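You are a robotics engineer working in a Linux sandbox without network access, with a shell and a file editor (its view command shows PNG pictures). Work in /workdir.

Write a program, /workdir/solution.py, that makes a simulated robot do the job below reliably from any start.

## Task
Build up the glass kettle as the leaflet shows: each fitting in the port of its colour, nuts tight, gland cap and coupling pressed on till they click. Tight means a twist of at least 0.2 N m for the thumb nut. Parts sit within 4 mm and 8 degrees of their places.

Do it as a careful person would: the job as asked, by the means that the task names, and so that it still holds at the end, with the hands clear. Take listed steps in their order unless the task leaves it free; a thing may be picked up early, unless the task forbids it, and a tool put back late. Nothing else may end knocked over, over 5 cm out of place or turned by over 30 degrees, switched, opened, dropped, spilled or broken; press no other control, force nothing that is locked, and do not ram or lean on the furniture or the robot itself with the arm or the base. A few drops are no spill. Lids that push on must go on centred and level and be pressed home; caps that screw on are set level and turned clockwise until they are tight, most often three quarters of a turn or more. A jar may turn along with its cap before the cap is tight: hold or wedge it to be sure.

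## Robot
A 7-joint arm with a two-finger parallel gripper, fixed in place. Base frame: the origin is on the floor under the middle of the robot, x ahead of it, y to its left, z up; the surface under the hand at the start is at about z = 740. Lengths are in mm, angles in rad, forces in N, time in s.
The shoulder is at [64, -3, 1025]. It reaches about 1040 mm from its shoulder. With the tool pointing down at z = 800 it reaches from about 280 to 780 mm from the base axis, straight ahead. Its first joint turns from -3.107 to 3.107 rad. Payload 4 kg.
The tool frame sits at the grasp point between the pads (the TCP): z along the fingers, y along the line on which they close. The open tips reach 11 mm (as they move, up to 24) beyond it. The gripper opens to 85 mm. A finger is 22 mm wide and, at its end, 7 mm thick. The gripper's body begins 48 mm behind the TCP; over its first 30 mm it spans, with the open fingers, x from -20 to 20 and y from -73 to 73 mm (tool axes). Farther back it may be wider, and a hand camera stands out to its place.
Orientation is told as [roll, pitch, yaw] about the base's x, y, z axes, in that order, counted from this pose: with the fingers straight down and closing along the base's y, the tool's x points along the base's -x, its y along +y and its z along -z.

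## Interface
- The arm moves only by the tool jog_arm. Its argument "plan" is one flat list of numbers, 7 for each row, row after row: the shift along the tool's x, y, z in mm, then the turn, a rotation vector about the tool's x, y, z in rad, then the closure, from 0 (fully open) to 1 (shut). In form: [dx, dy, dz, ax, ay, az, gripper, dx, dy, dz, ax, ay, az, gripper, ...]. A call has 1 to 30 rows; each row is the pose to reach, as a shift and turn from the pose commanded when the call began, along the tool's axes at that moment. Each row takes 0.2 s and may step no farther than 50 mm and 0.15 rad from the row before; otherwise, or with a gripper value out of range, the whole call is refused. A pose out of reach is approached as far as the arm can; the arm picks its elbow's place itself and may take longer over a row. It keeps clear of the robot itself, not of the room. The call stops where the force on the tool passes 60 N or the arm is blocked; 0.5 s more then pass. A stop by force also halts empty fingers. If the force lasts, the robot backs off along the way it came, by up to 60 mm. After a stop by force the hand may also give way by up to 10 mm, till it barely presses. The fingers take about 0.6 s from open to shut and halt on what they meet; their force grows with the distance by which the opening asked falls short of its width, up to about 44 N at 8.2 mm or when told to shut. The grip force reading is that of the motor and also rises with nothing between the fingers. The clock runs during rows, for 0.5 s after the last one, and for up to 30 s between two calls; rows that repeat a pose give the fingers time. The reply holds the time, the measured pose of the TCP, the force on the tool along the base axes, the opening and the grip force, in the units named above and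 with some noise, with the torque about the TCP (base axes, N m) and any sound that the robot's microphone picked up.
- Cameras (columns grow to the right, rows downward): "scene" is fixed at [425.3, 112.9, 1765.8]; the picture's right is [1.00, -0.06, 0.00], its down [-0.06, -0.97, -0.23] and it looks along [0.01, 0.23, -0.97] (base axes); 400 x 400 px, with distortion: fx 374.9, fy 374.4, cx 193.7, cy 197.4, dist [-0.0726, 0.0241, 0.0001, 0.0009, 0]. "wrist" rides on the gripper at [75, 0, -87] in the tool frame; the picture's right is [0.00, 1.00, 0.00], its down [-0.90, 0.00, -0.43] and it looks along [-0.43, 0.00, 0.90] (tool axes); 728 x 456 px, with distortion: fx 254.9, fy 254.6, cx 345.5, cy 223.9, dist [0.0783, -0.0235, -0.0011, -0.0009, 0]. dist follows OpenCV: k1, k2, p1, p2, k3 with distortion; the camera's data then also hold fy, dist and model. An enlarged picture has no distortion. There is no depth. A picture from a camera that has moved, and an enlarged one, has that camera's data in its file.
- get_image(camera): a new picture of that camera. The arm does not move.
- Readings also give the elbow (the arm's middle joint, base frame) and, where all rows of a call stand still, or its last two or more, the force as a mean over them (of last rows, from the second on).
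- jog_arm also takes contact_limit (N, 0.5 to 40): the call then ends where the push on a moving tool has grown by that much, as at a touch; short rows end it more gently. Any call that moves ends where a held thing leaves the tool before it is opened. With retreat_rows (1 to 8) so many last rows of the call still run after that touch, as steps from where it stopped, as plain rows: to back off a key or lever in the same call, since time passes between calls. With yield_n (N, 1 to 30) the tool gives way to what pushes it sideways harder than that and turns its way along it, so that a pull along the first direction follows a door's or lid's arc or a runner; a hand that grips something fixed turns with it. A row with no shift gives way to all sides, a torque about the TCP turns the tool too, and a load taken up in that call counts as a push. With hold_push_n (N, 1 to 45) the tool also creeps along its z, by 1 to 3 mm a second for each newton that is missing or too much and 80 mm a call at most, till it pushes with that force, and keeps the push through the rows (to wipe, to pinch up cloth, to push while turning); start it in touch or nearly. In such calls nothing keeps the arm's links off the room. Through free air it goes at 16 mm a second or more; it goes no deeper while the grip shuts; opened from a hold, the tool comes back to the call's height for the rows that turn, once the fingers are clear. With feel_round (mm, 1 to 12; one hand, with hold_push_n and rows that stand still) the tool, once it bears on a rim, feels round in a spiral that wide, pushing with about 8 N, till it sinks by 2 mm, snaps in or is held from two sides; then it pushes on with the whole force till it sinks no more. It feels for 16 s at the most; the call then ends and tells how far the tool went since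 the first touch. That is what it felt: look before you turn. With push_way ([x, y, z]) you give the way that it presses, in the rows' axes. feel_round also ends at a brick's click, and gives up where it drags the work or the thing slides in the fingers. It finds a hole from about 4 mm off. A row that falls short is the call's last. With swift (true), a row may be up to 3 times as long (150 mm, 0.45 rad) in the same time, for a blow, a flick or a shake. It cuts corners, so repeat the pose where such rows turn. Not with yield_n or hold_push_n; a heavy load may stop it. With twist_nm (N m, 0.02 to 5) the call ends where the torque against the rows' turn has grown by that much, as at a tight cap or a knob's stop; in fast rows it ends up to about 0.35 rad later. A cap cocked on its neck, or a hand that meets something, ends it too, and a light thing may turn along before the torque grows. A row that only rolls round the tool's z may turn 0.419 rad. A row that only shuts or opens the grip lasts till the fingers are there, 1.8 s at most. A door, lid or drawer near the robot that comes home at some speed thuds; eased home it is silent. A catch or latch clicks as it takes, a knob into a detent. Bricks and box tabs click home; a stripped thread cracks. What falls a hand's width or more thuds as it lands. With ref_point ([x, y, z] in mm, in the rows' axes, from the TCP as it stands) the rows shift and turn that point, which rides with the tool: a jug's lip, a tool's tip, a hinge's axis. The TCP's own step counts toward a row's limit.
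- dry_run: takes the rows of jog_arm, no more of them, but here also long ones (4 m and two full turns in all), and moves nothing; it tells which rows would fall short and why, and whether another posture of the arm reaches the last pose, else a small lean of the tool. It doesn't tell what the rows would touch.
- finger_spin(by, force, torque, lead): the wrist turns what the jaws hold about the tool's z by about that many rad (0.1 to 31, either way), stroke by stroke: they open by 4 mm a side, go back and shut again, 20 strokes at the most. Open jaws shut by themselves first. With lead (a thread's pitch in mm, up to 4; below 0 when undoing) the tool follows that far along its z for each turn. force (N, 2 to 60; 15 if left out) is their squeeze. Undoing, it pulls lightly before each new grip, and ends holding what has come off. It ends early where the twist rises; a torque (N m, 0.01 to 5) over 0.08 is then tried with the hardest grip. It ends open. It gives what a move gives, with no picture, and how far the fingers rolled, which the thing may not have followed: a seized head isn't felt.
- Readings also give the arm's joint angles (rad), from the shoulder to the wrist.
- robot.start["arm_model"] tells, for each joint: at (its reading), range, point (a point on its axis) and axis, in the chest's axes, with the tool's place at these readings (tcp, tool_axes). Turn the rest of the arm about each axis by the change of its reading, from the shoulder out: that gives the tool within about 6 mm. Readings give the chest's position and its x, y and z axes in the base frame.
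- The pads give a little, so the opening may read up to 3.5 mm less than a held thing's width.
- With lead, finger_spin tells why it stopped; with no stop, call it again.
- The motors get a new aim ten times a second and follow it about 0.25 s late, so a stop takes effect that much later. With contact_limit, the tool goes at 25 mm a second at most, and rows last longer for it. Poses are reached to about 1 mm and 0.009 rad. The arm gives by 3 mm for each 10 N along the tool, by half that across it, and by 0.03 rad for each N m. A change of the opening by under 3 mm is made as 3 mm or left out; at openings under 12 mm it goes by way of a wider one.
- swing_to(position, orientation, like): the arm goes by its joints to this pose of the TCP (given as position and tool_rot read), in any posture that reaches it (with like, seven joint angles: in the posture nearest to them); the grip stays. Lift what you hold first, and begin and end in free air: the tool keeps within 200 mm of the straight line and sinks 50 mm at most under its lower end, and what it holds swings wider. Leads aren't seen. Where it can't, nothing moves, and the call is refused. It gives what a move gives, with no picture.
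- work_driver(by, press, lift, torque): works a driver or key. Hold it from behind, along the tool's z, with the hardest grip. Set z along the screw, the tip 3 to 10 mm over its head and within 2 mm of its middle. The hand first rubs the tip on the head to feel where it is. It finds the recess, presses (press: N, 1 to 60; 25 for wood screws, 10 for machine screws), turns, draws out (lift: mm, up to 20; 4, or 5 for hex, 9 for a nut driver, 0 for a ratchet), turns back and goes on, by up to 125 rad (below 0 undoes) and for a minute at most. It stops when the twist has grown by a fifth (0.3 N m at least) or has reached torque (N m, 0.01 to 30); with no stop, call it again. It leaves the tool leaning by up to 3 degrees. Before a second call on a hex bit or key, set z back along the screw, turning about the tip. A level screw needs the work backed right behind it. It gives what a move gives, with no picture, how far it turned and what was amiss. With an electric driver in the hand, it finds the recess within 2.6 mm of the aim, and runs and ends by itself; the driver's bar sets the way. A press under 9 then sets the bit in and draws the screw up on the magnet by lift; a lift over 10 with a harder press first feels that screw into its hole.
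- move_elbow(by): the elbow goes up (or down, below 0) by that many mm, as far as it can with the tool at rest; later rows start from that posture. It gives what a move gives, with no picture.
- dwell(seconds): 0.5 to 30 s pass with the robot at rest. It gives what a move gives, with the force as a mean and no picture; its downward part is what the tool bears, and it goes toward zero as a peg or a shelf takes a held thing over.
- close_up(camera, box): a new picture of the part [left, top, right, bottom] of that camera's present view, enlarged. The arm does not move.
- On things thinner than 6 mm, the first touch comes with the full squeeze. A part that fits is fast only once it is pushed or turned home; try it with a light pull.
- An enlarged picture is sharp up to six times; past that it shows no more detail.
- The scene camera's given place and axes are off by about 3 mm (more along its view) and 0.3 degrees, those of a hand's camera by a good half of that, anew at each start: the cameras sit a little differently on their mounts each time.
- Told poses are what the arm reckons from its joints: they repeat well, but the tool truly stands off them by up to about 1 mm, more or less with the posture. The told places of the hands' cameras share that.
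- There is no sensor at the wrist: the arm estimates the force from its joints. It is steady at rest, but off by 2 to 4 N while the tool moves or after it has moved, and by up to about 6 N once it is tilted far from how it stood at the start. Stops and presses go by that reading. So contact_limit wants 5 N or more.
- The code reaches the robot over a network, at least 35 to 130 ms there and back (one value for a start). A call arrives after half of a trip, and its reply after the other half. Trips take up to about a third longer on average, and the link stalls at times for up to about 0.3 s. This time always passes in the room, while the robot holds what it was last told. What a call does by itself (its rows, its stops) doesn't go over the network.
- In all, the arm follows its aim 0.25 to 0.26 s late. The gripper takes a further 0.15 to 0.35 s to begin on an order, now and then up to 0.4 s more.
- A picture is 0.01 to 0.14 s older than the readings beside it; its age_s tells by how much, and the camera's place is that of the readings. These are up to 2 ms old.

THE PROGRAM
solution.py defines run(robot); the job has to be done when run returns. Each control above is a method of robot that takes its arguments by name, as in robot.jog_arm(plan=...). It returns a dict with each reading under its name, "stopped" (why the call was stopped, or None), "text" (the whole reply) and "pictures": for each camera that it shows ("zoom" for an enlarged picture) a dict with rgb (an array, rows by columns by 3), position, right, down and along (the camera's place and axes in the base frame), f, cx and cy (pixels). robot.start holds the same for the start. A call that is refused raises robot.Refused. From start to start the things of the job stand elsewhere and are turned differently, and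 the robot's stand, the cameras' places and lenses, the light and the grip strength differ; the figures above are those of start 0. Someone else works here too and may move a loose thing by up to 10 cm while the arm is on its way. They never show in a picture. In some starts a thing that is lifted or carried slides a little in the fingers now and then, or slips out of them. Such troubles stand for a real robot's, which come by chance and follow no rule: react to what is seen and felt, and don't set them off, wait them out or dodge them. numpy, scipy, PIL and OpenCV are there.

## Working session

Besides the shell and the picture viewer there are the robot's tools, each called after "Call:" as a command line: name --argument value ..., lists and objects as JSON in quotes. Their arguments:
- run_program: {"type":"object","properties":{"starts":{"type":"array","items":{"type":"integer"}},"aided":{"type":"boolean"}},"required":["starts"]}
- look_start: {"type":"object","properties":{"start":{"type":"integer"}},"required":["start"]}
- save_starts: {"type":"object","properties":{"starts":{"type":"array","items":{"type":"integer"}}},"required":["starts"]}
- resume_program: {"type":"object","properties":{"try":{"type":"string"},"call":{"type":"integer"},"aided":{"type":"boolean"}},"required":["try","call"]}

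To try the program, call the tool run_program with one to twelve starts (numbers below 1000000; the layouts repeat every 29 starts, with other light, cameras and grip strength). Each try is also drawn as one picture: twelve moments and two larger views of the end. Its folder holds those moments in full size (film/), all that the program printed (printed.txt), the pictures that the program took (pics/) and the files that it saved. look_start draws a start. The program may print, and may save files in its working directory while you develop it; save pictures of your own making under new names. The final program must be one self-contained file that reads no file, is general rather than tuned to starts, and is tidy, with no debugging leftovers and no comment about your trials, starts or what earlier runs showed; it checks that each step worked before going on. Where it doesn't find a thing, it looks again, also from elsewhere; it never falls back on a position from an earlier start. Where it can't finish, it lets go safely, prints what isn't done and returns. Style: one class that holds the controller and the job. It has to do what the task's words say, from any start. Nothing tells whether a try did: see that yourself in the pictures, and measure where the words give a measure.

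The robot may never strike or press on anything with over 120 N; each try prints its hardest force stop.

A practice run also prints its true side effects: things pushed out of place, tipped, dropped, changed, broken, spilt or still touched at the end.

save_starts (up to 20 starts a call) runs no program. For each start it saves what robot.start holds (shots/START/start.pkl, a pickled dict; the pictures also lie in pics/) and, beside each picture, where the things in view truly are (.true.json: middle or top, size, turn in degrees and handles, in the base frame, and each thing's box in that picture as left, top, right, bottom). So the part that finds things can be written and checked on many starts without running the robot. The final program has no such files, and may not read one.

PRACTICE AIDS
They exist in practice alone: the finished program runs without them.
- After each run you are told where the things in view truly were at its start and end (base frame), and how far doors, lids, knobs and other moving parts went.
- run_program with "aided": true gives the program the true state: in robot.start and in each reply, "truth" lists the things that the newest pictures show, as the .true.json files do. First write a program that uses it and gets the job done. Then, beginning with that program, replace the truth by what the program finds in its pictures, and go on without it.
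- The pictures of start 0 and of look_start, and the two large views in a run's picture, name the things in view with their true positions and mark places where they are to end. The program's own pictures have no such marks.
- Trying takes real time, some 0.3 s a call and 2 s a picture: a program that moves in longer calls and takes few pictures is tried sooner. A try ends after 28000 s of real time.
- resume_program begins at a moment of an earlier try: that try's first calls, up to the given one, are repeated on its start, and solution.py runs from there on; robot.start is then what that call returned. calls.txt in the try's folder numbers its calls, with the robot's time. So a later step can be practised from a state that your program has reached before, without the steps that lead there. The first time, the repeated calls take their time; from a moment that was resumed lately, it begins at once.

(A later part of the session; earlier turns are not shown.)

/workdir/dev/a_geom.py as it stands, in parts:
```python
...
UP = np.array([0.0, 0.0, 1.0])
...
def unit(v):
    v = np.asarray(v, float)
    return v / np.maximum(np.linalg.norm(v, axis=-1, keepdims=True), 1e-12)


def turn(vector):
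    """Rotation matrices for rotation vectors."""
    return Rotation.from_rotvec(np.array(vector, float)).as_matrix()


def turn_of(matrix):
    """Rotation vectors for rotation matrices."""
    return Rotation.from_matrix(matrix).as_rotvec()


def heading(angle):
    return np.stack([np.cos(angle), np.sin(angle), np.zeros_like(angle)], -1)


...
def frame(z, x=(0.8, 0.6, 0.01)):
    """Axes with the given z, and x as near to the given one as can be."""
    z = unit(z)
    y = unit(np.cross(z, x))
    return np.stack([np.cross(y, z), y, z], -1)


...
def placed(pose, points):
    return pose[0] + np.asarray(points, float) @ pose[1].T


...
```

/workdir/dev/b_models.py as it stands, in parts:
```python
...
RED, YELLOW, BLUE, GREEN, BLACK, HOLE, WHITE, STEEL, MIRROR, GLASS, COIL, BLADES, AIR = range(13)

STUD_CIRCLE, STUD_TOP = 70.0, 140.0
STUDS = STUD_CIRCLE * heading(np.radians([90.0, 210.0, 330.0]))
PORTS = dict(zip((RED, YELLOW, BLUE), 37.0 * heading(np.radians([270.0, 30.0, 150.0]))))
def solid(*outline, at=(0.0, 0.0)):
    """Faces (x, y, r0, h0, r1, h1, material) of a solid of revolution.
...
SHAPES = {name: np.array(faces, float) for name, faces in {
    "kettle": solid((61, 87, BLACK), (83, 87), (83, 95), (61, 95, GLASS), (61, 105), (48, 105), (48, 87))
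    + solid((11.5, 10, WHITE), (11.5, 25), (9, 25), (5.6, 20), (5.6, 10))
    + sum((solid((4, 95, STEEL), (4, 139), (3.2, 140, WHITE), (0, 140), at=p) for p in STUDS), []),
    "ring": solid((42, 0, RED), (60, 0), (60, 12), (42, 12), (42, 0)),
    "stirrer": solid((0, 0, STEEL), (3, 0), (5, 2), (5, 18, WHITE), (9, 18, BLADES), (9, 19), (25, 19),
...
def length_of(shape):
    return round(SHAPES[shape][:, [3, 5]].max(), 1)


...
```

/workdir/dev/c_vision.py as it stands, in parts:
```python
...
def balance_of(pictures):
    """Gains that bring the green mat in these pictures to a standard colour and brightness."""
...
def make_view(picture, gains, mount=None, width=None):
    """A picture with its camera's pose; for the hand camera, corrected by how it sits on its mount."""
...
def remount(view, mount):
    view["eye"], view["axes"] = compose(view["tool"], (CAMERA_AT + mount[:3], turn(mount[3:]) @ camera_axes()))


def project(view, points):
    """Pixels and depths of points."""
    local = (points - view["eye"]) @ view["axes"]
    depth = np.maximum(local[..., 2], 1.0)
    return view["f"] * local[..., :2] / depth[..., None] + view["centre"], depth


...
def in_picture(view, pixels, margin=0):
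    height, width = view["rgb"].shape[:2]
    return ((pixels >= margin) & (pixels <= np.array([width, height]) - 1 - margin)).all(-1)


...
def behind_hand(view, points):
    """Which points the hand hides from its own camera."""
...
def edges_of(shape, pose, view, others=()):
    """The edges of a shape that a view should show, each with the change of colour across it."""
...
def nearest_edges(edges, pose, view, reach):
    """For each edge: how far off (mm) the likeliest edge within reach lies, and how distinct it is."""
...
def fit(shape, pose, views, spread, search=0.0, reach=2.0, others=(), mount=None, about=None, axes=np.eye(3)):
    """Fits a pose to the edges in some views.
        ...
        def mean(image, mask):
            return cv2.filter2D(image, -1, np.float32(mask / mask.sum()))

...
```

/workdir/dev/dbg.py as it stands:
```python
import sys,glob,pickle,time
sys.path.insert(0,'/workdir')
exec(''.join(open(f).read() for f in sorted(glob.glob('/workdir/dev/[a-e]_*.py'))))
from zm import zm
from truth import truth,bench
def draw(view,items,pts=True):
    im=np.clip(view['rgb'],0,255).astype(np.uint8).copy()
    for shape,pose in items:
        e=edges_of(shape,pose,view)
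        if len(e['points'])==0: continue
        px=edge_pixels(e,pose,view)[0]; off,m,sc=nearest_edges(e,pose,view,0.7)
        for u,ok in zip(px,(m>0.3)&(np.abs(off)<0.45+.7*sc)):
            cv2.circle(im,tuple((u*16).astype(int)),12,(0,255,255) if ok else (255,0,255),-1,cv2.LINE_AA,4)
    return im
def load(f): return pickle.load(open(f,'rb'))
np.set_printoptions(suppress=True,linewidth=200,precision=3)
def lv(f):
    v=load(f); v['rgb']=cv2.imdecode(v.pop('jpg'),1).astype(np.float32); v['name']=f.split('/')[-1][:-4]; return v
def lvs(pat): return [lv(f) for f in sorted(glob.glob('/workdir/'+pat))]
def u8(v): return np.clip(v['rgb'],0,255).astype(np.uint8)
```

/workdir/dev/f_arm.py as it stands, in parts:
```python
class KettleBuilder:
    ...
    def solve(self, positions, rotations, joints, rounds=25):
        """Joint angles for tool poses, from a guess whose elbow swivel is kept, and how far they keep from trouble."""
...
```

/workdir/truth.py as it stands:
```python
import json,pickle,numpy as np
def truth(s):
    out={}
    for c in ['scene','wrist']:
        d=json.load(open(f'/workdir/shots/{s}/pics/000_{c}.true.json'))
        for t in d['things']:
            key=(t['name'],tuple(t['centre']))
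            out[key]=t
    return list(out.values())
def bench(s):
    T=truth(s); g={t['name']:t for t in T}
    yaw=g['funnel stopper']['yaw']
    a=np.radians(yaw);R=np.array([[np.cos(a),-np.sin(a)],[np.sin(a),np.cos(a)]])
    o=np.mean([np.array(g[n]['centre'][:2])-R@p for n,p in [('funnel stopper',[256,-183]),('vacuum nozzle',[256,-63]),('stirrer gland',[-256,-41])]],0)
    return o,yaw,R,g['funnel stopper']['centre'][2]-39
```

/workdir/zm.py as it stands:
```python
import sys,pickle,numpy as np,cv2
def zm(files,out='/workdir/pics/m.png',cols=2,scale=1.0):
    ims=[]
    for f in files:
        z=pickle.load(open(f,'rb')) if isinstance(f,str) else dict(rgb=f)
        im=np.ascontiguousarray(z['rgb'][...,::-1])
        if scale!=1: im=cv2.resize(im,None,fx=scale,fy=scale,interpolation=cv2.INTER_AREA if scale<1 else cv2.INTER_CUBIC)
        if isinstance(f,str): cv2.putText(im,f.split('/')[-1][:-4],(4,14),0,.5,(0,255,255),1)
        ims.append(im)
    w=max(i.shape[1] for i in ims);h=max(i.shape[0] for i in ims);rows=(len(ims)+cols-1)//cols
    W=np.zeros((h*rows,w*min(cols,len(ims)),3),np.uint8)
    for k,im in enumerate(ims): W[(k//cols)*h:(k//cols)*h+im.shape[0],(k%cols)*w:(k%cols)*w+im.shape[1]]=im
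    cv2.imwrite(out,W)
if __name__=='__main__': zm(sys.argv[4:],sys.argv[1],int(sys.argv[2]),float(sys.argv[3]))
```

View /workdir/pics/m.png

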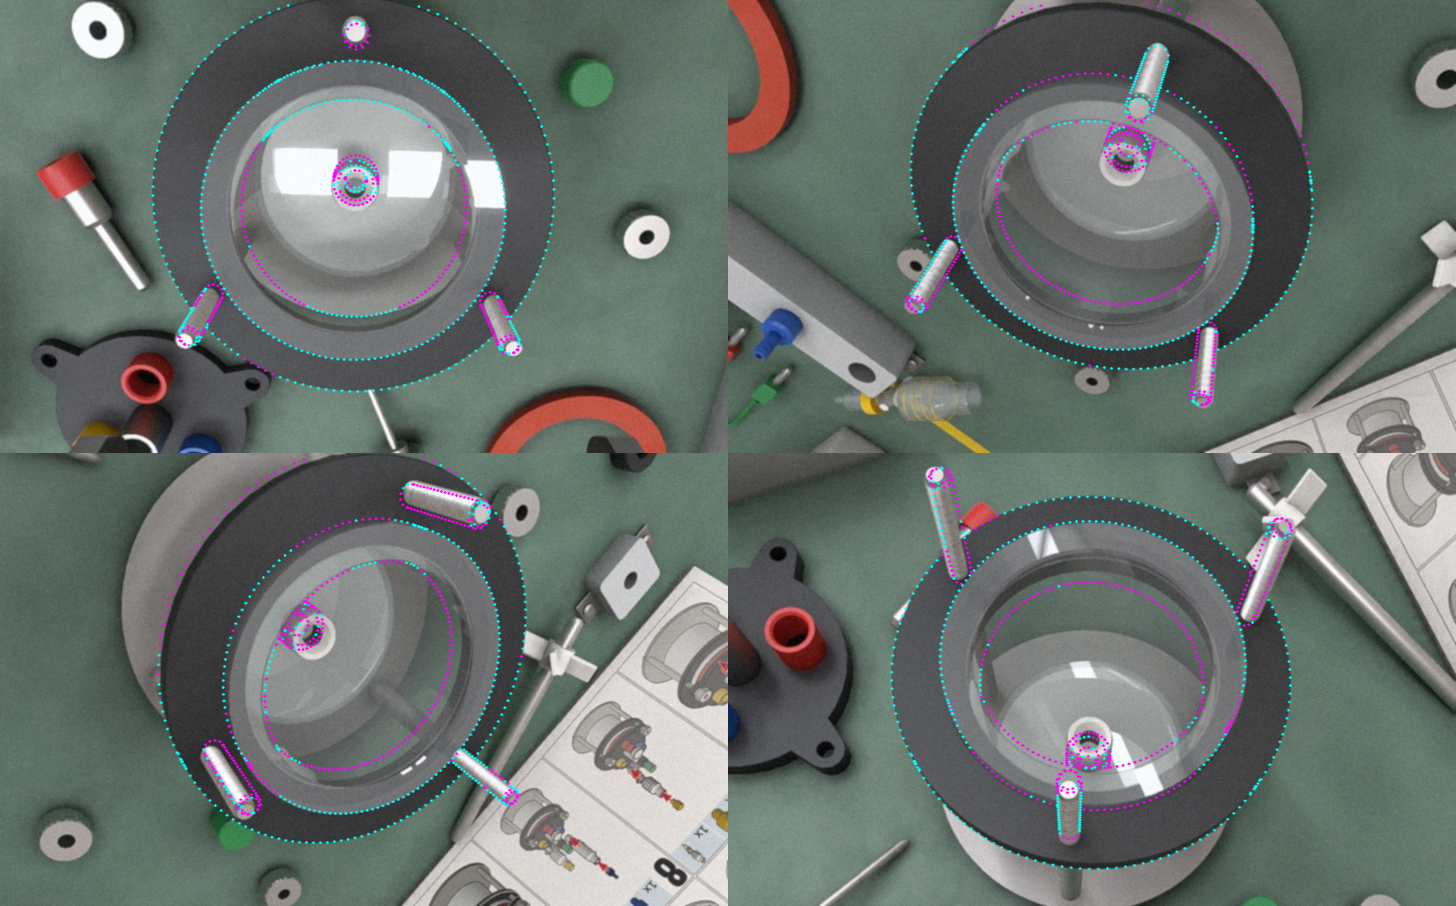

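```bash
cd /workdir && cat > dev/bundle.py <<'E'
# dev: parametric bundle adjustment of shape dims
def bundle(make, dims, groups, free, rounds=(3,2.5,2,1.5,1,1,.8,.7), sig=3.0, fitmount=True, verbose=True):
    """groups: list of dict(pose, views, mount, spread)"""
    dims=dict(dims); d0=dict(dims); nf=len(free)
    for within in rounds:
        F=np.array(make(**dims),float); SHAPES['tmp']=F
        dF=[(np.array(make(**{**dims,k:dims[k]+.05}),float)-F)[:,:6]/.05 for k in free]
        N=nf+12*len(groups); H=np.zeros((N,N)); g=np.zeros(N)
        H[:nf,:nf]+=np.eye(nf)/sig**2; g[:nf]-=np.array([dims[k]-d0[k] for k in free])/sig**2
        for gi,G in enumerate(groups):
            pose=G['pose']; G.setdefault('pose0',pose); sl=slice(nf+12*gi,nf+12*gi+12)
            pr=1/np.array(list(G['spread'])+([2,2,2,.004,.004,.004] if fitmount else [1e-4]*6))**2
            st=np.r_[pose[0]-G['pose0'][0],turn_of(pose[1]@G['pose0'][1].T),G['mount'] if fitmount else np.zeros(6)]
            H[sl,sl]+=np.diag(pr)*10; g[sl]-=pr*st*10
            bo=du=0; res=[]
            for v in G['views']:
                e=edges_of('tmp',pose,v)
                if len(e['points'])<10: continue
                off,m,sc=nearest_edges(e,pose,v,within)
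                P=e['points']; A=e['across']
                # nearest face
                rad=P[:,None,:2]-F[None,:,:2]; r=np.linalg.norm(rad,axis=2); q=np.stack([r,np.repeat(P[:,2:3],len(F),1)],-1)
                a=F[:,2:4]; b=F[:,4:6]; t=np.clip(((q-a)*(b-a)).sum(-1)/((b-a)**2).sum(-1),0,1)
                dist=np.linalg.norm(q-a-t[...,None]*(b-a),axis=-1); fi=dist.argmin(1); ii=np.arange(len(P)); t=t[ii,fi]; out=unit(rad[ii,fi])
                J=np.zeros((len(P),N))
                for k,d in enumerate(dF):
                    d=d[fi]; dr=d[:,2]*(1-t)+d[:,4]*t; dh=d[:,3]*(1-t)+d[:,5]*t
                    J[:,k]=((d[:,:2]+dr[:,None]*out)*A[:,:2]).sum(1)+dh*A[:,2]
                pts,ac=placed(pose,P),A@pose[1].T
                J[:,sl]=np.hstack([ac,np.cross(pts-pose[0],ac),-ac@v['tool'][1],-np.cross(pts-v['eye'],ac)@v['tool'][1]])
                noise=.35*within+.3*sc; w=e['weight']*m/(1+(off/noise)**2)/noise**2
                H+=J.T@(J*w[:,None]); g+=J.T@(off*w)
                bo+=e['weight']@(m*(np.abs(off)<.45+.7*sc)); du+=e['weight'].sum(); res.append(np.sqrt((w*off**2).sum()/w.sum()))
            G['support']=bo/du; G['res']=res
        x=np.linalg.solve(H,g); sd=np.sqrt(np.diag(np.linalg.inv(H)))
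        for k,n in enumerate(free): dims[n]+=x[k]
        for gi,G in enumerate(groups):
            c=x[nf+12*gi:nf+12*gi+12]; G['pose']=(G['pose'][0]+c[:3],turn(c[3:6])@G['pose'][1])
            if fitmount:
                G['mount']+=c[6:]
                for v in G['views']: remount(v,G['mount'])
    SHAPES['tmp']=np.array(make(**dims),float)
    if verbose:
        print(' '.join('%s=%.2f(%.2f)'%(n,dims[n],sd[k]) for k,n in enumerate(free)))
        for G in groups: print(G['pose'][0],turn_of(G['pose'][1]),'mount',G['mount'][:3],G['mount'][3:]*1000,'sup %.2f'%G['support'],np.array(G['res']).round(2))
    return dims
E
cat > dev/t1.py <<'E'
exec(open('/workdir/dev/dbg.py').read()); exec(open('/workdir/dev/bundle.py').read())
def make(R,rf,f0,f1,rg,g1,ri,rb,b1,rc,rh,b2,rs,rt,st):
    return (solid((rg, f0, BLACK), (rf, f0), (rf, f1), (rg, f1, GLASS), (rg, g1), (ri, g1), (ri, f0))
    + solid((rb, b1-12, WHITE), (rb, b1), (rc, b1), (rh, b2), (rh, b1-12))
    + sum((solid((rs, f1, STEEL), (rs, st-1), (rt, st, WHITE), (0, st), at=p) for p in R*heading(np.radians([90.,210,330]))), []))
dims=dict(R=72,rf=83,f0=91,f1=96,rg=61,g1=104,ri=50,rb=11.5,b1=33,rc=9,rh=5.6,b2=28,rs=4,rt=3.2,st=140)
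G=[]
for s in (0,1,2):
    vs=lvs(f'runs/007_start{s}/v*_kettle.pkl')
    o,yaw,R,z=bench(s); print(o,yaw)
    G.append(dict(pose=(np.r_[o,740.],turn(UP*np.radians(yaw))),views=vs,mount=np.zeros(6),spread=[5,5,5,.02,.02,.03]))
bundle(make,dims,G,[],rounds=(4,4,3,3))
dims=bundle(make,dims,G,[k for k in dims if k not in('st',)],rounds=(3,3,2.5,2,2,1.5,1.5,1,1,.8,.7))
zm([draw(G[s]['views'][i],[('tmp',G[s]['pose'])]) for s,i in ((0,1),(0,3),(1,4),(2,5))],cols=2)
E
python3 dev/t1.py
```

```text
[444.307 408.653] -45.0
[ 653. -125.] -90.0
[503. -75.] -90.0

[443.903 408.814 740.455] [-0.001  0.001 -0.785] mount [1.463 1.238 0.51 ] [-0.146  3.263 -0.819] sup 0.64 [0.56 0.58 0.56 0.55 0.58 0.64]
[ 653.138 -125.514  740.348] [-0.001  0.003 -1.573] mount [0.115 0.18  1.093] [ 0.238  2.449 -0.321] sup 0.66 [0.57 0.52 0.52 0.56 0.57 0.58]
[502.495 -75.055 740.413] [-0.005  0.007 -1.572] mount [-1.309  0.422  3.232] [ 0.333  1.872 -2.59 ] sup 0.61 [0.57 0.56 0.57 0.57 0.67 0.64]
R=72.28(0.02) rf=83.38(0.02) f0=91.73(0.08) f1=94.95(0.05) rg=61.68(0.02) g1=104.00(0.05) ri=49.86(0.03) rb=10.95(0.02) b1=40.83(0.08) rc=11.01(0.02) rh=5.32(0.03) b2=37.57(0.15) rs=3.98(0.01) rt=3.03(0.02)
[444.105 408.904 740.512] [ 0.001 -0.001 -0.784] mount [ 2.352  1.364 -0.458] [ 0.456  1.204 -1.614] sup 0.75 [0.21 0.25 0.17 0.2  0.23 0.19]
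[ 653.403 -125.689  740.292] [ 0.    -0.001 -1.572] mount [ 1.149 -0.102  0.296] [-0.642 -0.382 -1.261] sup 0.76 [0.15 0.16 0.18 0.19 0.17 0.17]
[502.917 -75.203 740.034] [-0.002  0.002 -1.57 ] mount [-0.593 -0.242  2.801] [-1.632  0.001 -4.996] sup 0.74 [0.19 0.16 0.17 0.17 0.21 0.22]
```

View /workdir/pics/m.png

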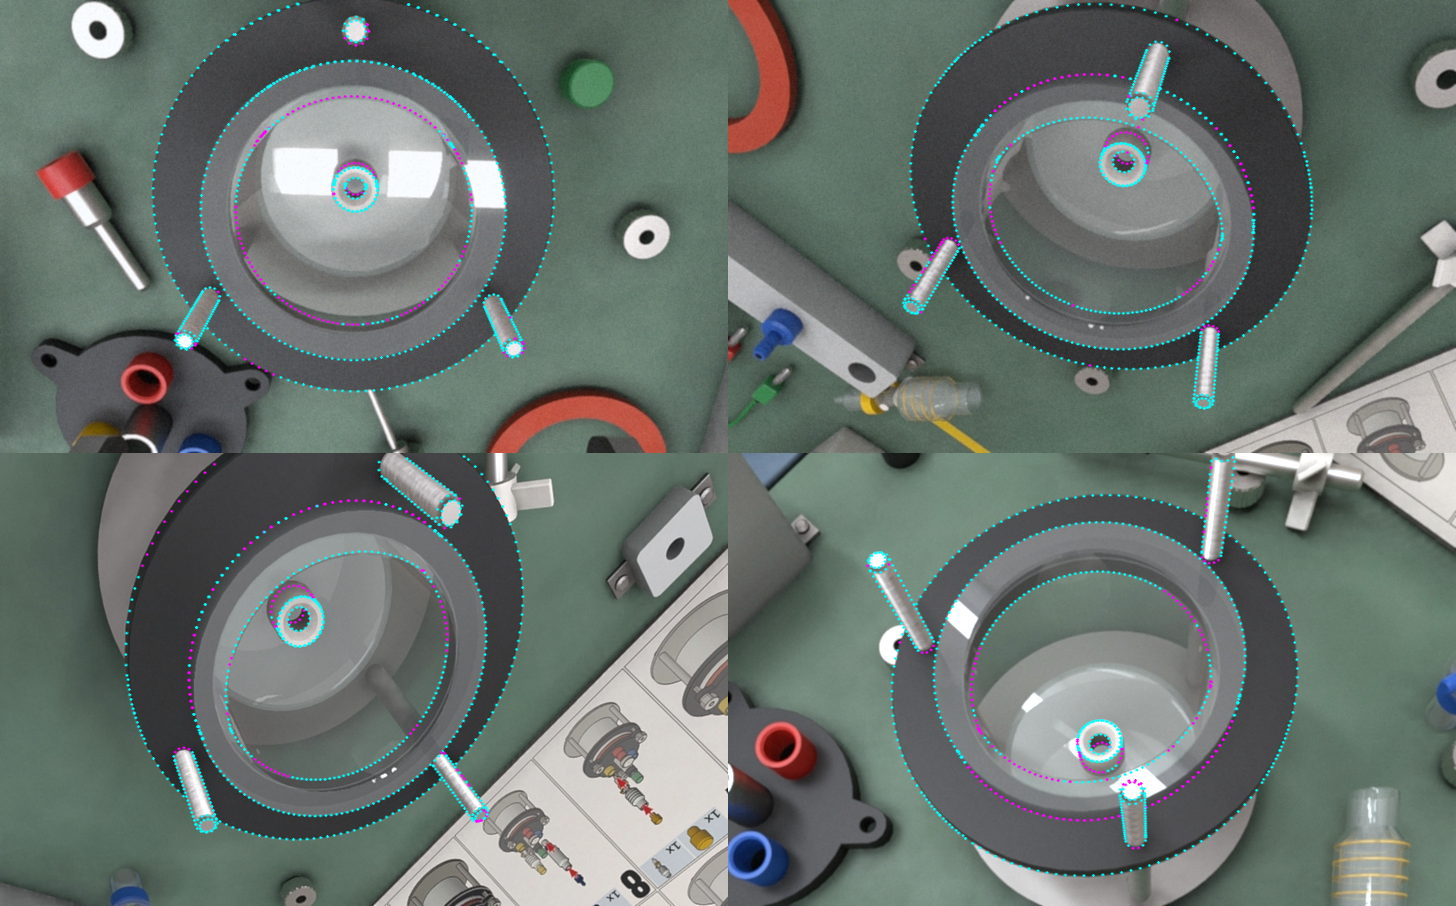

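```bash
cd /workdir && cat > dev/t1.py <<'E'
exec(open('/workdir/dev/dbg.py').read()); exec(open('/workdir/dev/bundle.py').read())
def make(R,rf,f0,f1,rg,g1,ri,rb,b1,rc,rh,b2,rs,rt,st):
    return (solid((rf, f0, BLACK), (rf, f1), (rg-6, f1))+solid((rg,g1-4,GLASS), (rg, g1), (ri, g1), (ri, f0))
    + solid((rb, b1-12, WHITE), (rb, b1), (rc, b1), (rh, b2), (rh, b1-12))
    + sum((solid((rs, f1, STEEL), (rs, st-1), (rt, st, WHITE), (0, st), at=p) for p in R*heading(np.radians([90.,210,330]))), []))
dims=dict(R=72,rf=83,f0=91,f1=95,rg=61.5,g1=104,ri=49.7,rb=11,b1=41,rc=9,rh=5.4,b2=37,rs=4,rt=3.0,st=140)
G=[]
for s in (0,1,2):
    vs=lvs(f'runs/007_start{s}/v*_kettle.pkl')
    o,yaw,R,z=bench(s); print(o,yaw)
    G.append(dict(pose=(np.r_[o,740.],turn(UP*np.radians(yaw))),views=vs,mount=np.zeros(6),spread=[5,5,5,.02,.02,.03]))
bundle(make,dims,G,[],rounds=(4,4,3,3,2,2))
dims=bundle(make,dims,G,[k for k in dims if k not in('st','R','rf')],rounds=(1.5,1.5,1,1,.8,.7))
pickle.dump([g['mount'] for g in G],open('dev/mounts.pkl','wb'))
mount=G[0]['mount']
def Z(n):
    p=load(glob.glob('/workdir/runs/006_start0/z%03d*'%n)[0]); return make_view(p,gains,mount,85)
gains=balance_of([load(f) for f in glob.glob('/workdir/runs/006_start0/z0[01]*')])
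def plate(R,rd,t,rl,rh,P,ro,hp,rc,ri,hc,rm,hm,rmc,rmi,hmc):
    return (solid((0, 0, BLACK), (rd, 0), (rd, t), (rm, t, MIRROR), (rm, hm, WHITE), (rmc, hm, STEEL),(rmi, hmc, HOLE), (rmi, 0))
    + sum((solid((rh, 0, BLACK), (rl, 0), (rl, t), (rh, t, HOLE), (rh, 0), (0, 0), at=p) for p in R*heading(np.radians([90.,210,330]))), [])
    + sum((solid((ro, t, colour), (ro, hp), (rc, hp), (ri, hc), (ri, t+.1, HOLE), (0, t+.1), at=p*P/37) for colour, p in PORTS.items()), []))
d=dict(R=72,rd=61,t=10,rl=11,rh=4.6,P=37,ro=13,hp=28,rc=10.6,ri=9.4,hc=26,rm=13,hm=44,rmc=10.6,rmi=9.4,hmc=42)
vs=[Z(4),Z(5),Z(3),Z(1)]+lvs('runs/007_start0/v*_kettle.pkl')[::1]
for v in vs: remount(v,mount)
a=np.radians(129); c=np.array([232,379,740.])-turn(UP*a)@[0,11,0]
SHAPES['tmp']=np.array(plate(**d),float)
best=max((fit('tmp',(c+off,turn(UP*(a+k*2*np.pi/3))),vs[:2],[12,12,1,.002,.002,.05],search=14,reach=4) for k in range(3) for off in (0,)),key=lambda x:x[1]); print(best[0][0],turn_of(best[0][1]),best[1])
g=[dict(pose=best[0],views=vs[:3]+vs[4:6]+vs[9:],mount=mount,spread=[5,5,.1,.005,.005,.03])]
bundle(plate,d,g,[k for k in d if k!='hm'],fitmount=False)
zm([draw(v,[('tmp',g[0]['pose'])]) for v in vs[:2]],cols=2)
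E
python3 dev/t1.py
```

```text
[444.307 408.653] -45.0
[ 653. -125.] -90.0
[503. -75.] -90.0

[444.078 408.896 740.601] [ 0.001 -0.001 -0.784] mount [1.593 1.253 0.292] [-0.031  3.105 -1.167] sup 0.72 [0.37 0.4  0.31 0.33 0.36 0.38]
[ 653.381 -125.667  740.451] [ 0.    -0.001 -1.573] mount [0.336 0.045 0.931] [-0.239  1.875 -0.705] sup 0.75 [0.31 0.32 0.32 0.35 0.35 0.36]
[502.841 -75.227 740.319] [-0.003  0.003 -1.571] mount [-1.186  0.24   3.308] [-0.234  1.552 -3.572] sup 0.72 [0.35 0.33 0.31 0.32 0.38 0.39]
f0=92.09(0.08) f1=95.31(0.04) rg=61.52(0.01) g1=104.08(0.05) ri=49.67(0.03) rb=10.88(0.02) b1=41.30(0.09) rc=8.26(0.05) rh=5.36(0.03) b2=37.93(0.15) rs=3.97(0.01) rt=3.05(0.02)
[444.089 408.82  740.132] [ 0.    -0.001 -0.784] mount [1.797 1.376 0.634] [ 0.58   2.237 -1.626] sup 0.74 [0.2  0.27 0.17 0.21 0.23 0.21]
[ 653.389 -125.684  740.038] [ 0.    -0.001 -1.572] mount [0.668 0.012 1.207] [-0.289  0.604 -1.047] sup 0.76 [0.16 0.17 0.2  0.19 0.24 0.19]
[502.892 -75.263 739.738] [-0.003  0.002 -1.571] mount [-1.039 -0.078  3.779] [-1.071  0.839 -4.756] sup 0.74 [0.18 0.17 0.15 0.16 0.18 0.21]
[240.374 385.775 740.002] [-0.004  0.     2.248] 0.7205553301532047
R=71.93(0.05) rd=60.91(0.03) t=9.86(0.05) rl=10.94(0.04) rh=4.86(0.04) P=37.01(0.02) ro=13.39(0.02) hp=26.15(0.05) rc=10.64(0.06) ri=9.44(0.03) hc=24.93(0.08) rm=13.42(0.03) rmc=10.75(0.05) rmi=9.47(0.04) hmc=42.91(0.09)
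[240.392 385.753 740.044] [-0.004  0.002  2.247] mount [1.797 1.376 0.634] [ 0.58   2.237 -1.626] sup 0.76 [0.14 0.2  0.32 0.4  0.27 0.32]
```

View /workdir/pics/m.png

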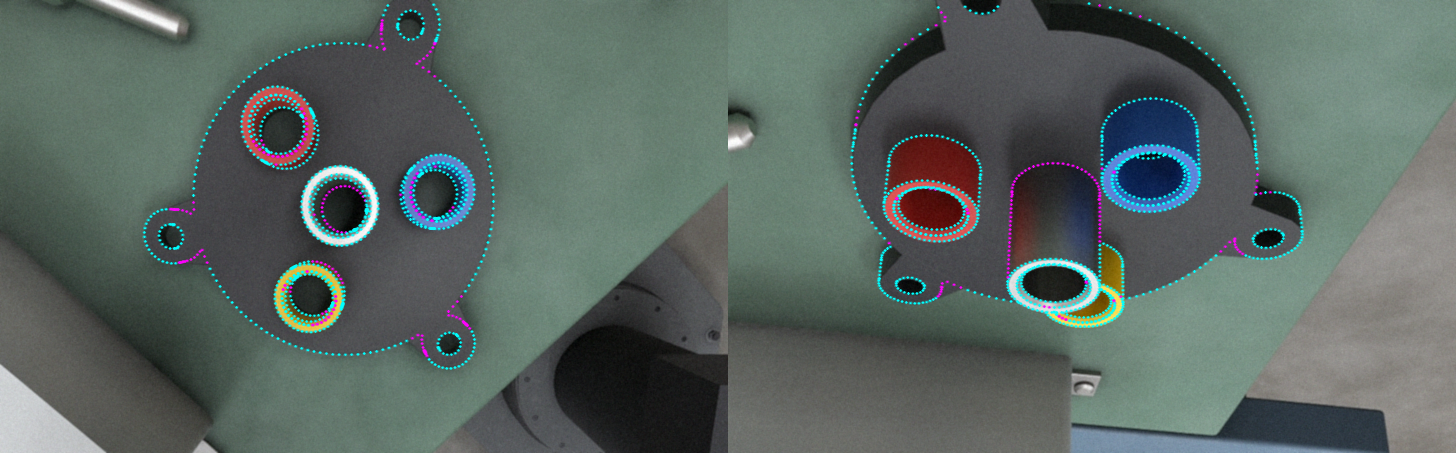

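```bash
cd /workdir && python3 - <<'E'
import re
s=open('dev/b_models.py').read()
s=s.replace("STUD_CIRCLE, STUD_TOP = 70.0, 140.0","STUD_CIRCLE, STUD_TOP = 72.0, 140.0")
a=s.index('    "kettle"'); b=s.index('    "ring"')
s=s[:a]+'''    "kettle": solid((83, 92, BLACK), (83, 95.3), (55.5, 95.3))
    + solid((61.5, 100, GLASS), (61.5, 104), (49.7, 104), (49.7, 92))
    + solid((11, 29, WHITE), (11, 41), (8.3, 41), (5.4, 38), (5.4, 29))
    + sum((solid((4, 95.3, STEEL), (4, 139), (3, 140, WHITE), (0, 140), at=p) for p in STUDS), []),
'''+s[b:]
a=s.index('    "plate"'); b=s.index('    "nut"')
s=s[:a]+'''    "plate": solid((0, 0, BLACK), (61, 0), (61, 10), (13.4, 10, MIRROR), (13.4, 44, WHITE), (10.7, 44, STEEL),
                   (9.4, 42.8, HOLE), (9.4, 0))
    + sum((solid((4.8, 0, BLACK), (11, 0), (11, 10), (4.8, 10, HOLE), (4.8, 0), (0, 0), at=p)
           for p in STUDS), [])
    + sum((solid((13.4, 10, colour), (13.4, 26), (10.7, 26), (9.4, 24.8), (9.4, 10.1, HOLE), (0, 10.1), at=p)
           for colour, p in PORTS.items()), []),
'''+s[b:]
open('dev/b_models.py','w').write(s)
E
cat >> dev/dbg.py <<'E'
NAMES={'paddle stirrer':'stirrer','seal ring':'ring','head plate':'plate','stirrer gland':'gland','thermometer pocket':'pocket','stem thermometer':'thermometer','dropping funnel':'funnel','funnel stopper':'stopper','coil condenser':'condenser','vacuum nozzle':'nozzle','gland cap':'cap','stirrer coupling':'coupling','thumb nut':'nut','glass kettle':'kettle'}
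def crop(v,shape,pose,im=None,size=360,pad=12):
    im=draw(v,[(shape,pose)]) if im is None else im
    F=SHAPES[shape]; r=(np.hypot(F[:,0],F[:,1])+F[:,[2,4]].max(1)).max()
    px,d=project(v,placed(pose,[[0,0,0],[0,0,length_of(shape)]])); h=np.abs(px[0]-px[1]).max()/2+(r+pad)*v['f']/d.min(); c=px.mean(0)
    k=size/2/h; return cv2.warpAffine(im,np.array([[k,0,size/2-k*c[0]],[0,k,size/2-k*c[1]]]),(size,size),flags=cv2.INTER_CUBIC)
E
cat > dev/t2.py <<'E'
exec(open('/workdir/dev/dbg.py').read()); exec(open('/workdir/dev/bundle.py').read())
mount=load('dev/mounts.pkl')[0]
gains=balance_of([load(f) for f in glob.glob('/workdir/runs/006_start0/z0[01]*')])
def Z(n):
    p=load(glob.glob('/workdir/runs/006_start0/z%03d*'%n)[0]); return make_view(p,gains,mount,85)
sv=lvs('runs/007_start0/v*.pkl')
for v in sv: remount(v,mount)
own={'stirrer':[6,7,3],'pocket':[8,1],'thermometer':[9],'funnel':[10,13],'condenser':[11,12],'nozzle':[13,11],'stopper':[14,11],'nut':[15,20,1],'gland':[16,18],'cap':[17,19],'coupling':[1],'ring':[]}
ims=[];done=set()
for t in truth(0):
    n=NAMES[t['name']]
    if n not in own or n in done or (n=='nut' and t['centre'][0]!=538): continue
    if len(sys.argv)>1 and n not in sys.argv: continue
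    done.add(n); c=np.array(t['centre'],float); L=length_of(n)
    def sees(v): return in_picture(v,project(v,c)[0],30) and not behind_hand(v,c[None])[0] and np.linalg.norm(v['eye']-c)<480 and (n in('stirrer',) or np.linalg.norm(np.cross(unit(v['eye']-c),[444,409,820]-c))>105 or (v['eye']-c)@([444,409,820]-c)<0)
    vs=[Z(k) for k in own[n]]+sorted([v for v in sv if sees(v)],key=lambda v:np.linalg.norm(v['eye']-c)/v['f'])[:4]
    tl=np.radians(t['tilt']); res=[]
    for az in (np.radians(np.arange(0,360,10)) if t['tilt'] else [0]):
        ax=heading(az)*np.sin(tl)+UP*np.cos(tl)
        res.append(fit(n,(c-ax*L/2,frame(ax)),vs[:2],[2,2,1]+([.08]*3 if t['tilt'] else [.002]*3),reach=3))
    pose=max(res,key=lambda r:r[1])[0]
    F0=SHAPES[n].copy(); rs=sorted(set(F0[:,[2,4]].ravel())-{0}); hs=sorted(set(F0[:,[3,5]].round(1).ravel())-{0,L})
    d={**{'r%g'%r:r for r in rs},**{'h%g'%h:h for h in hs}}
    def make(**d):
        F=F0.copy()
        for col in (2,4): F[:,col]=[d.get('r%g'%r,r) for r in F0[:,col]]
        for col in (3,5): F[:,col]=[d.get('h%g'%round(h,1),round(h,1))+h-round(h,1) for h in F0[:,col]]
        return F
    g=[dict(pose=pose,views=vs,mount=mount,spread=[5,5,3 if t['tilt'] else .3]+([.1]*3 if t['tilt'] else [.003]*3))]
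    print('==',n,t['centre'],t['tilt']); bundle(make,d,g,list(d),fitmount=False,rounds=(2,2,1.5,1.5,1,1,.8,.7),sig=1.0)
    P=g[0]['pose']; print('  centre',placed(P,UP*L/2),np.degrees(np.arccos(P[1][2,2])))
    ims+=[crop(v,'tmp',P) for v in vs[:2]]
zm(ims,cols=4)
E
python3 dev/t2.py 2>&1 | cut -c1-420
```

```text
== stirrer [551.0, 563.0, 755.0] 96
r3=3.53(0.28) r5=4.64(0.07) r9=9.01(1.00) r25=25.00(1.00) h2=1.98(0.24) h18=19.24(0.31) h19=19.00(1.00) h35=35.00(1.00) h36=35.70(0.21) h178=178.83(0.38)
[464.93  594.95  758.368] [1.447 0.927 0.986] mount [1.797 1.376 0.634] [ 0.58   2.237 -1.626] sup 0.46 [0.23 0.2  0.65 0.42 0.45 0.61 0.52]
  centre [549.298 563.973 753.63 ] 93.01816345998743
== ring [414.0, 166.0, 746.0] 0
r42=43.72(0.04) r60=60.05(0.03)
[413.606 166.06  740.418] [-0.    -0.     0.644] mount [1.797 1.376 0.634] [ 0.58   2.237 -1.626] sup 0.82 [0.31 0.35 0.29 0.52]
  centre [413.603 166.06  746.418] 0.02184474717885456
== gland [234.0, 561.0, 817.0] 0
r5.5=5.31(0.05) r7.5=7.78(0.10) r8.7=8.59(0.06) r9=8.50(0.43) r13=13.02(0.03) h2=2.13(0.69) h20=21.79(0.27) h36=36.95(0.12) h44.5=44.89(0.15)
[233.76  560.816 794.456] [-0.    -0.     0.644] mount [1.797 1.376 0.634] [ 0.58   2.237 -1.626] sup 0.52 [0.13 0.09 0.32 0.35 0.58]
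  centre [233.755 560.815 817.456] 0.013349063444444956
== pocket [321.0, 484.0, 749.0] 84
r3=2.25(0.38) r4.5=4.58(0.63) r5=2.86(0.12) r7=6.02(0.49) r9=9.08(0.19) r12=11.82(0.05) h2=2.51(0.17) h46=45.78(0.13) h49=48.90(0.14) h68=68.04(0.06) h70=70.00(1.00) h82=82.48(0.62)
[306.983 445.201 744.761] [-1.434  0.356 -0.166] mount [1.797 1.376 0.634] [ 0.58   2.237 -1.626] sup 0.80 [0.13 0.36 0.38 0.41 0.35 0.38]
  centre [321.136 484.542 748.76 ] 84.53666824681181
== thermometer [352.0, 291.0, 750.0] 79
r0.7=0.71(0.55) r2.5=1.24(0.07) r8=7.79(0.21) r16=15.02(0.26) r17=16.94(0.18) h4=3.06(0.23) h72=72.01(0.12) h78=78.04(0.12) h79=79.96(0.12) h89=89.14(0.12)
[367.568 332.882 742.326] [ 1.303 -0.455 -0.053] mount [1.797 1.376 0.634] [ 0.58   2.237 -1.626] sup 0.65 [0.12 0.29 0.21 0.43 0.38]
  centre [351.709 291.647 750.877] 79.04642654006142
== funnel [671.0, 237.0, 757.0] 87
r2.5=2.25(0.23) r4=3.46(0.35) r6=6.10(0.08) r7=7.06(0.38) r8.3=8.30(0.98) r9=9.17(0.10) r12=11.87(0.05) r17=17.02(0.07) r17.1=17.26(0.07) h12=12.11(0.33) h15=15.44(0.41) h34=34.04(0.12) h44=43.13(0.12) h60=59.91(0.30) h72=71.79(0.22) h77.5=77.55(0.12) h78.5=78.88(0.12) h85.5=85.46(0.12) h86.5=86.94(0.13) h93.5=93.51(0.12) h94.5=94.96(0.12) h101.5=101.49(0.12) h102.5=103.03(0.13) h104=103.05(0.13) h111=111.31(0.57)
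[687.285 174.621 754.541] [-1.525 -0.192  0.214] mount [1.797 1.376 0.634] [ 0.58   2.237 -1.626] sup 0.63 [0.15 0.16 0.54 0.5  0.57 0.65]
  centre [670.739 236.916 756.953] 87.85693145732166
== stopper [496.0, 98.0, 779.0] 0
r6.5=5.65(0.23) r8=6.50(0.21) r9=9.48(0.06) r11=10.82(0.03) h2=2.17(0.41) h16=14.00(0.15) h28=27.73(0.13)
[495.6    98.662 764.895] [-0.001 -0.     0.644] mount [1.797 1.376 0.634] [ 0.58   2.237 -1.626] sup 0.82 [0.15 0.11 0.3  0.38 0.41 0.51]
  centre [495.589  98.68  779.895] 0.08037003072168135
== condenser [595.0, 101.0, 803.0] 0
r6=6.26(0.14) r7=7.87(0.26) r8=7.34(0.46) r8.3=8.28(1.00) r9=9.36(0.13) r12=11.81(0.07) r16=15.95(0.05) h3=2.67(0.51) h20=21.39(0.18) h30=30.29(0.23) h36=37.34(0.19) h101=101.21(0.36) h107=107.00(0.81)
[595.45   97.778 740.862] [-0.001 -0.002  0.644] mount [1.797 1.376 0.634] [ 0.58   2.237 -1.626] sup 0.63 [0.22 0.15 0.4  0.39 0.44]
  centre [595.333  97.78  803.862] 0.10648630728287653
== nozzle [581.0, 183.0, 788.0] 0
r2.3=1.74(0.07) r2.5=2.50(1.00) r3=2.90(0.09) r4.5=4.78(0.05) r6.5=5.49(0.34) r8=6.54(0.38) r9=9.14(0.09) r11=10.95(0.03) h2=1.94(0.55) h16=13.53(0.15) h26=26.22(0.11) h28=28.56(0.12) h46=45.07(0.17)
[580.517 183.306 765.175] [-0.002 -0.001  0.644] mount [1.797 1.376 0.634] [ 0.58   2.237 -1.626] sup 0.74 [0.15 0.18 0.3  0.33 0.39 0.46]
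  centre [580.476 183.335 789.675] 0.11831285890724337
== cap [376.0, 631.0, 747.0] 0
r5.5=5.02(0.08) r9=8.78(0.38) r12=11.87(0.12) r13=12.90(0.03) h10=9.84(0.99) h13=12.79(0.16)
[376.226 631.437 741.165] [0.001 0.    0.644] mount [1.797 1.376 0.634] [ 0.58   2.237 -1.626] sup 0.71 [0.15 0.2  0.3  0.32 0.28 0.48]
  centre [376.23  631.434 748.165] 0.03677110418722168
== coupling [561.0, 363.0, 751.0] 0
r5.2=5.20(1.00) r10=10.74(0.07) r11=10.64(0.05) h15=15.00(1.00) h21=21.50(0.30)
[560.936 363.078 739.858] [-0.001 -0.001  0.644] mount [1.797 1.376 0.634] [ 0.58   2.237 -1.626] sup 0.89 [0.23 0.26 0.36 0.35]
  centre [560.928 363.082 750.858] 0.044481034227527874
== nut [538.0, 275.0, 748.0] 0
r4.3=4.09(0.04) r8=8.17(0.33) r12.3=12.32(0.03) r13=12.32(0.03) h4=4.82(0.22) h5=4.88(0.21) h16=16.93(0.09)
[537.764 275.586 740.634] [-0.    -0.     0.644] mount [1.797 1.376 0.634] [ 0.58   2.237 -1.626] sup 0.86 [0.12 0.2  0.41 0.27 0.48 0.24 0.29]
  centre [537.762 275.589 749.134] 0.024088823843964182
```

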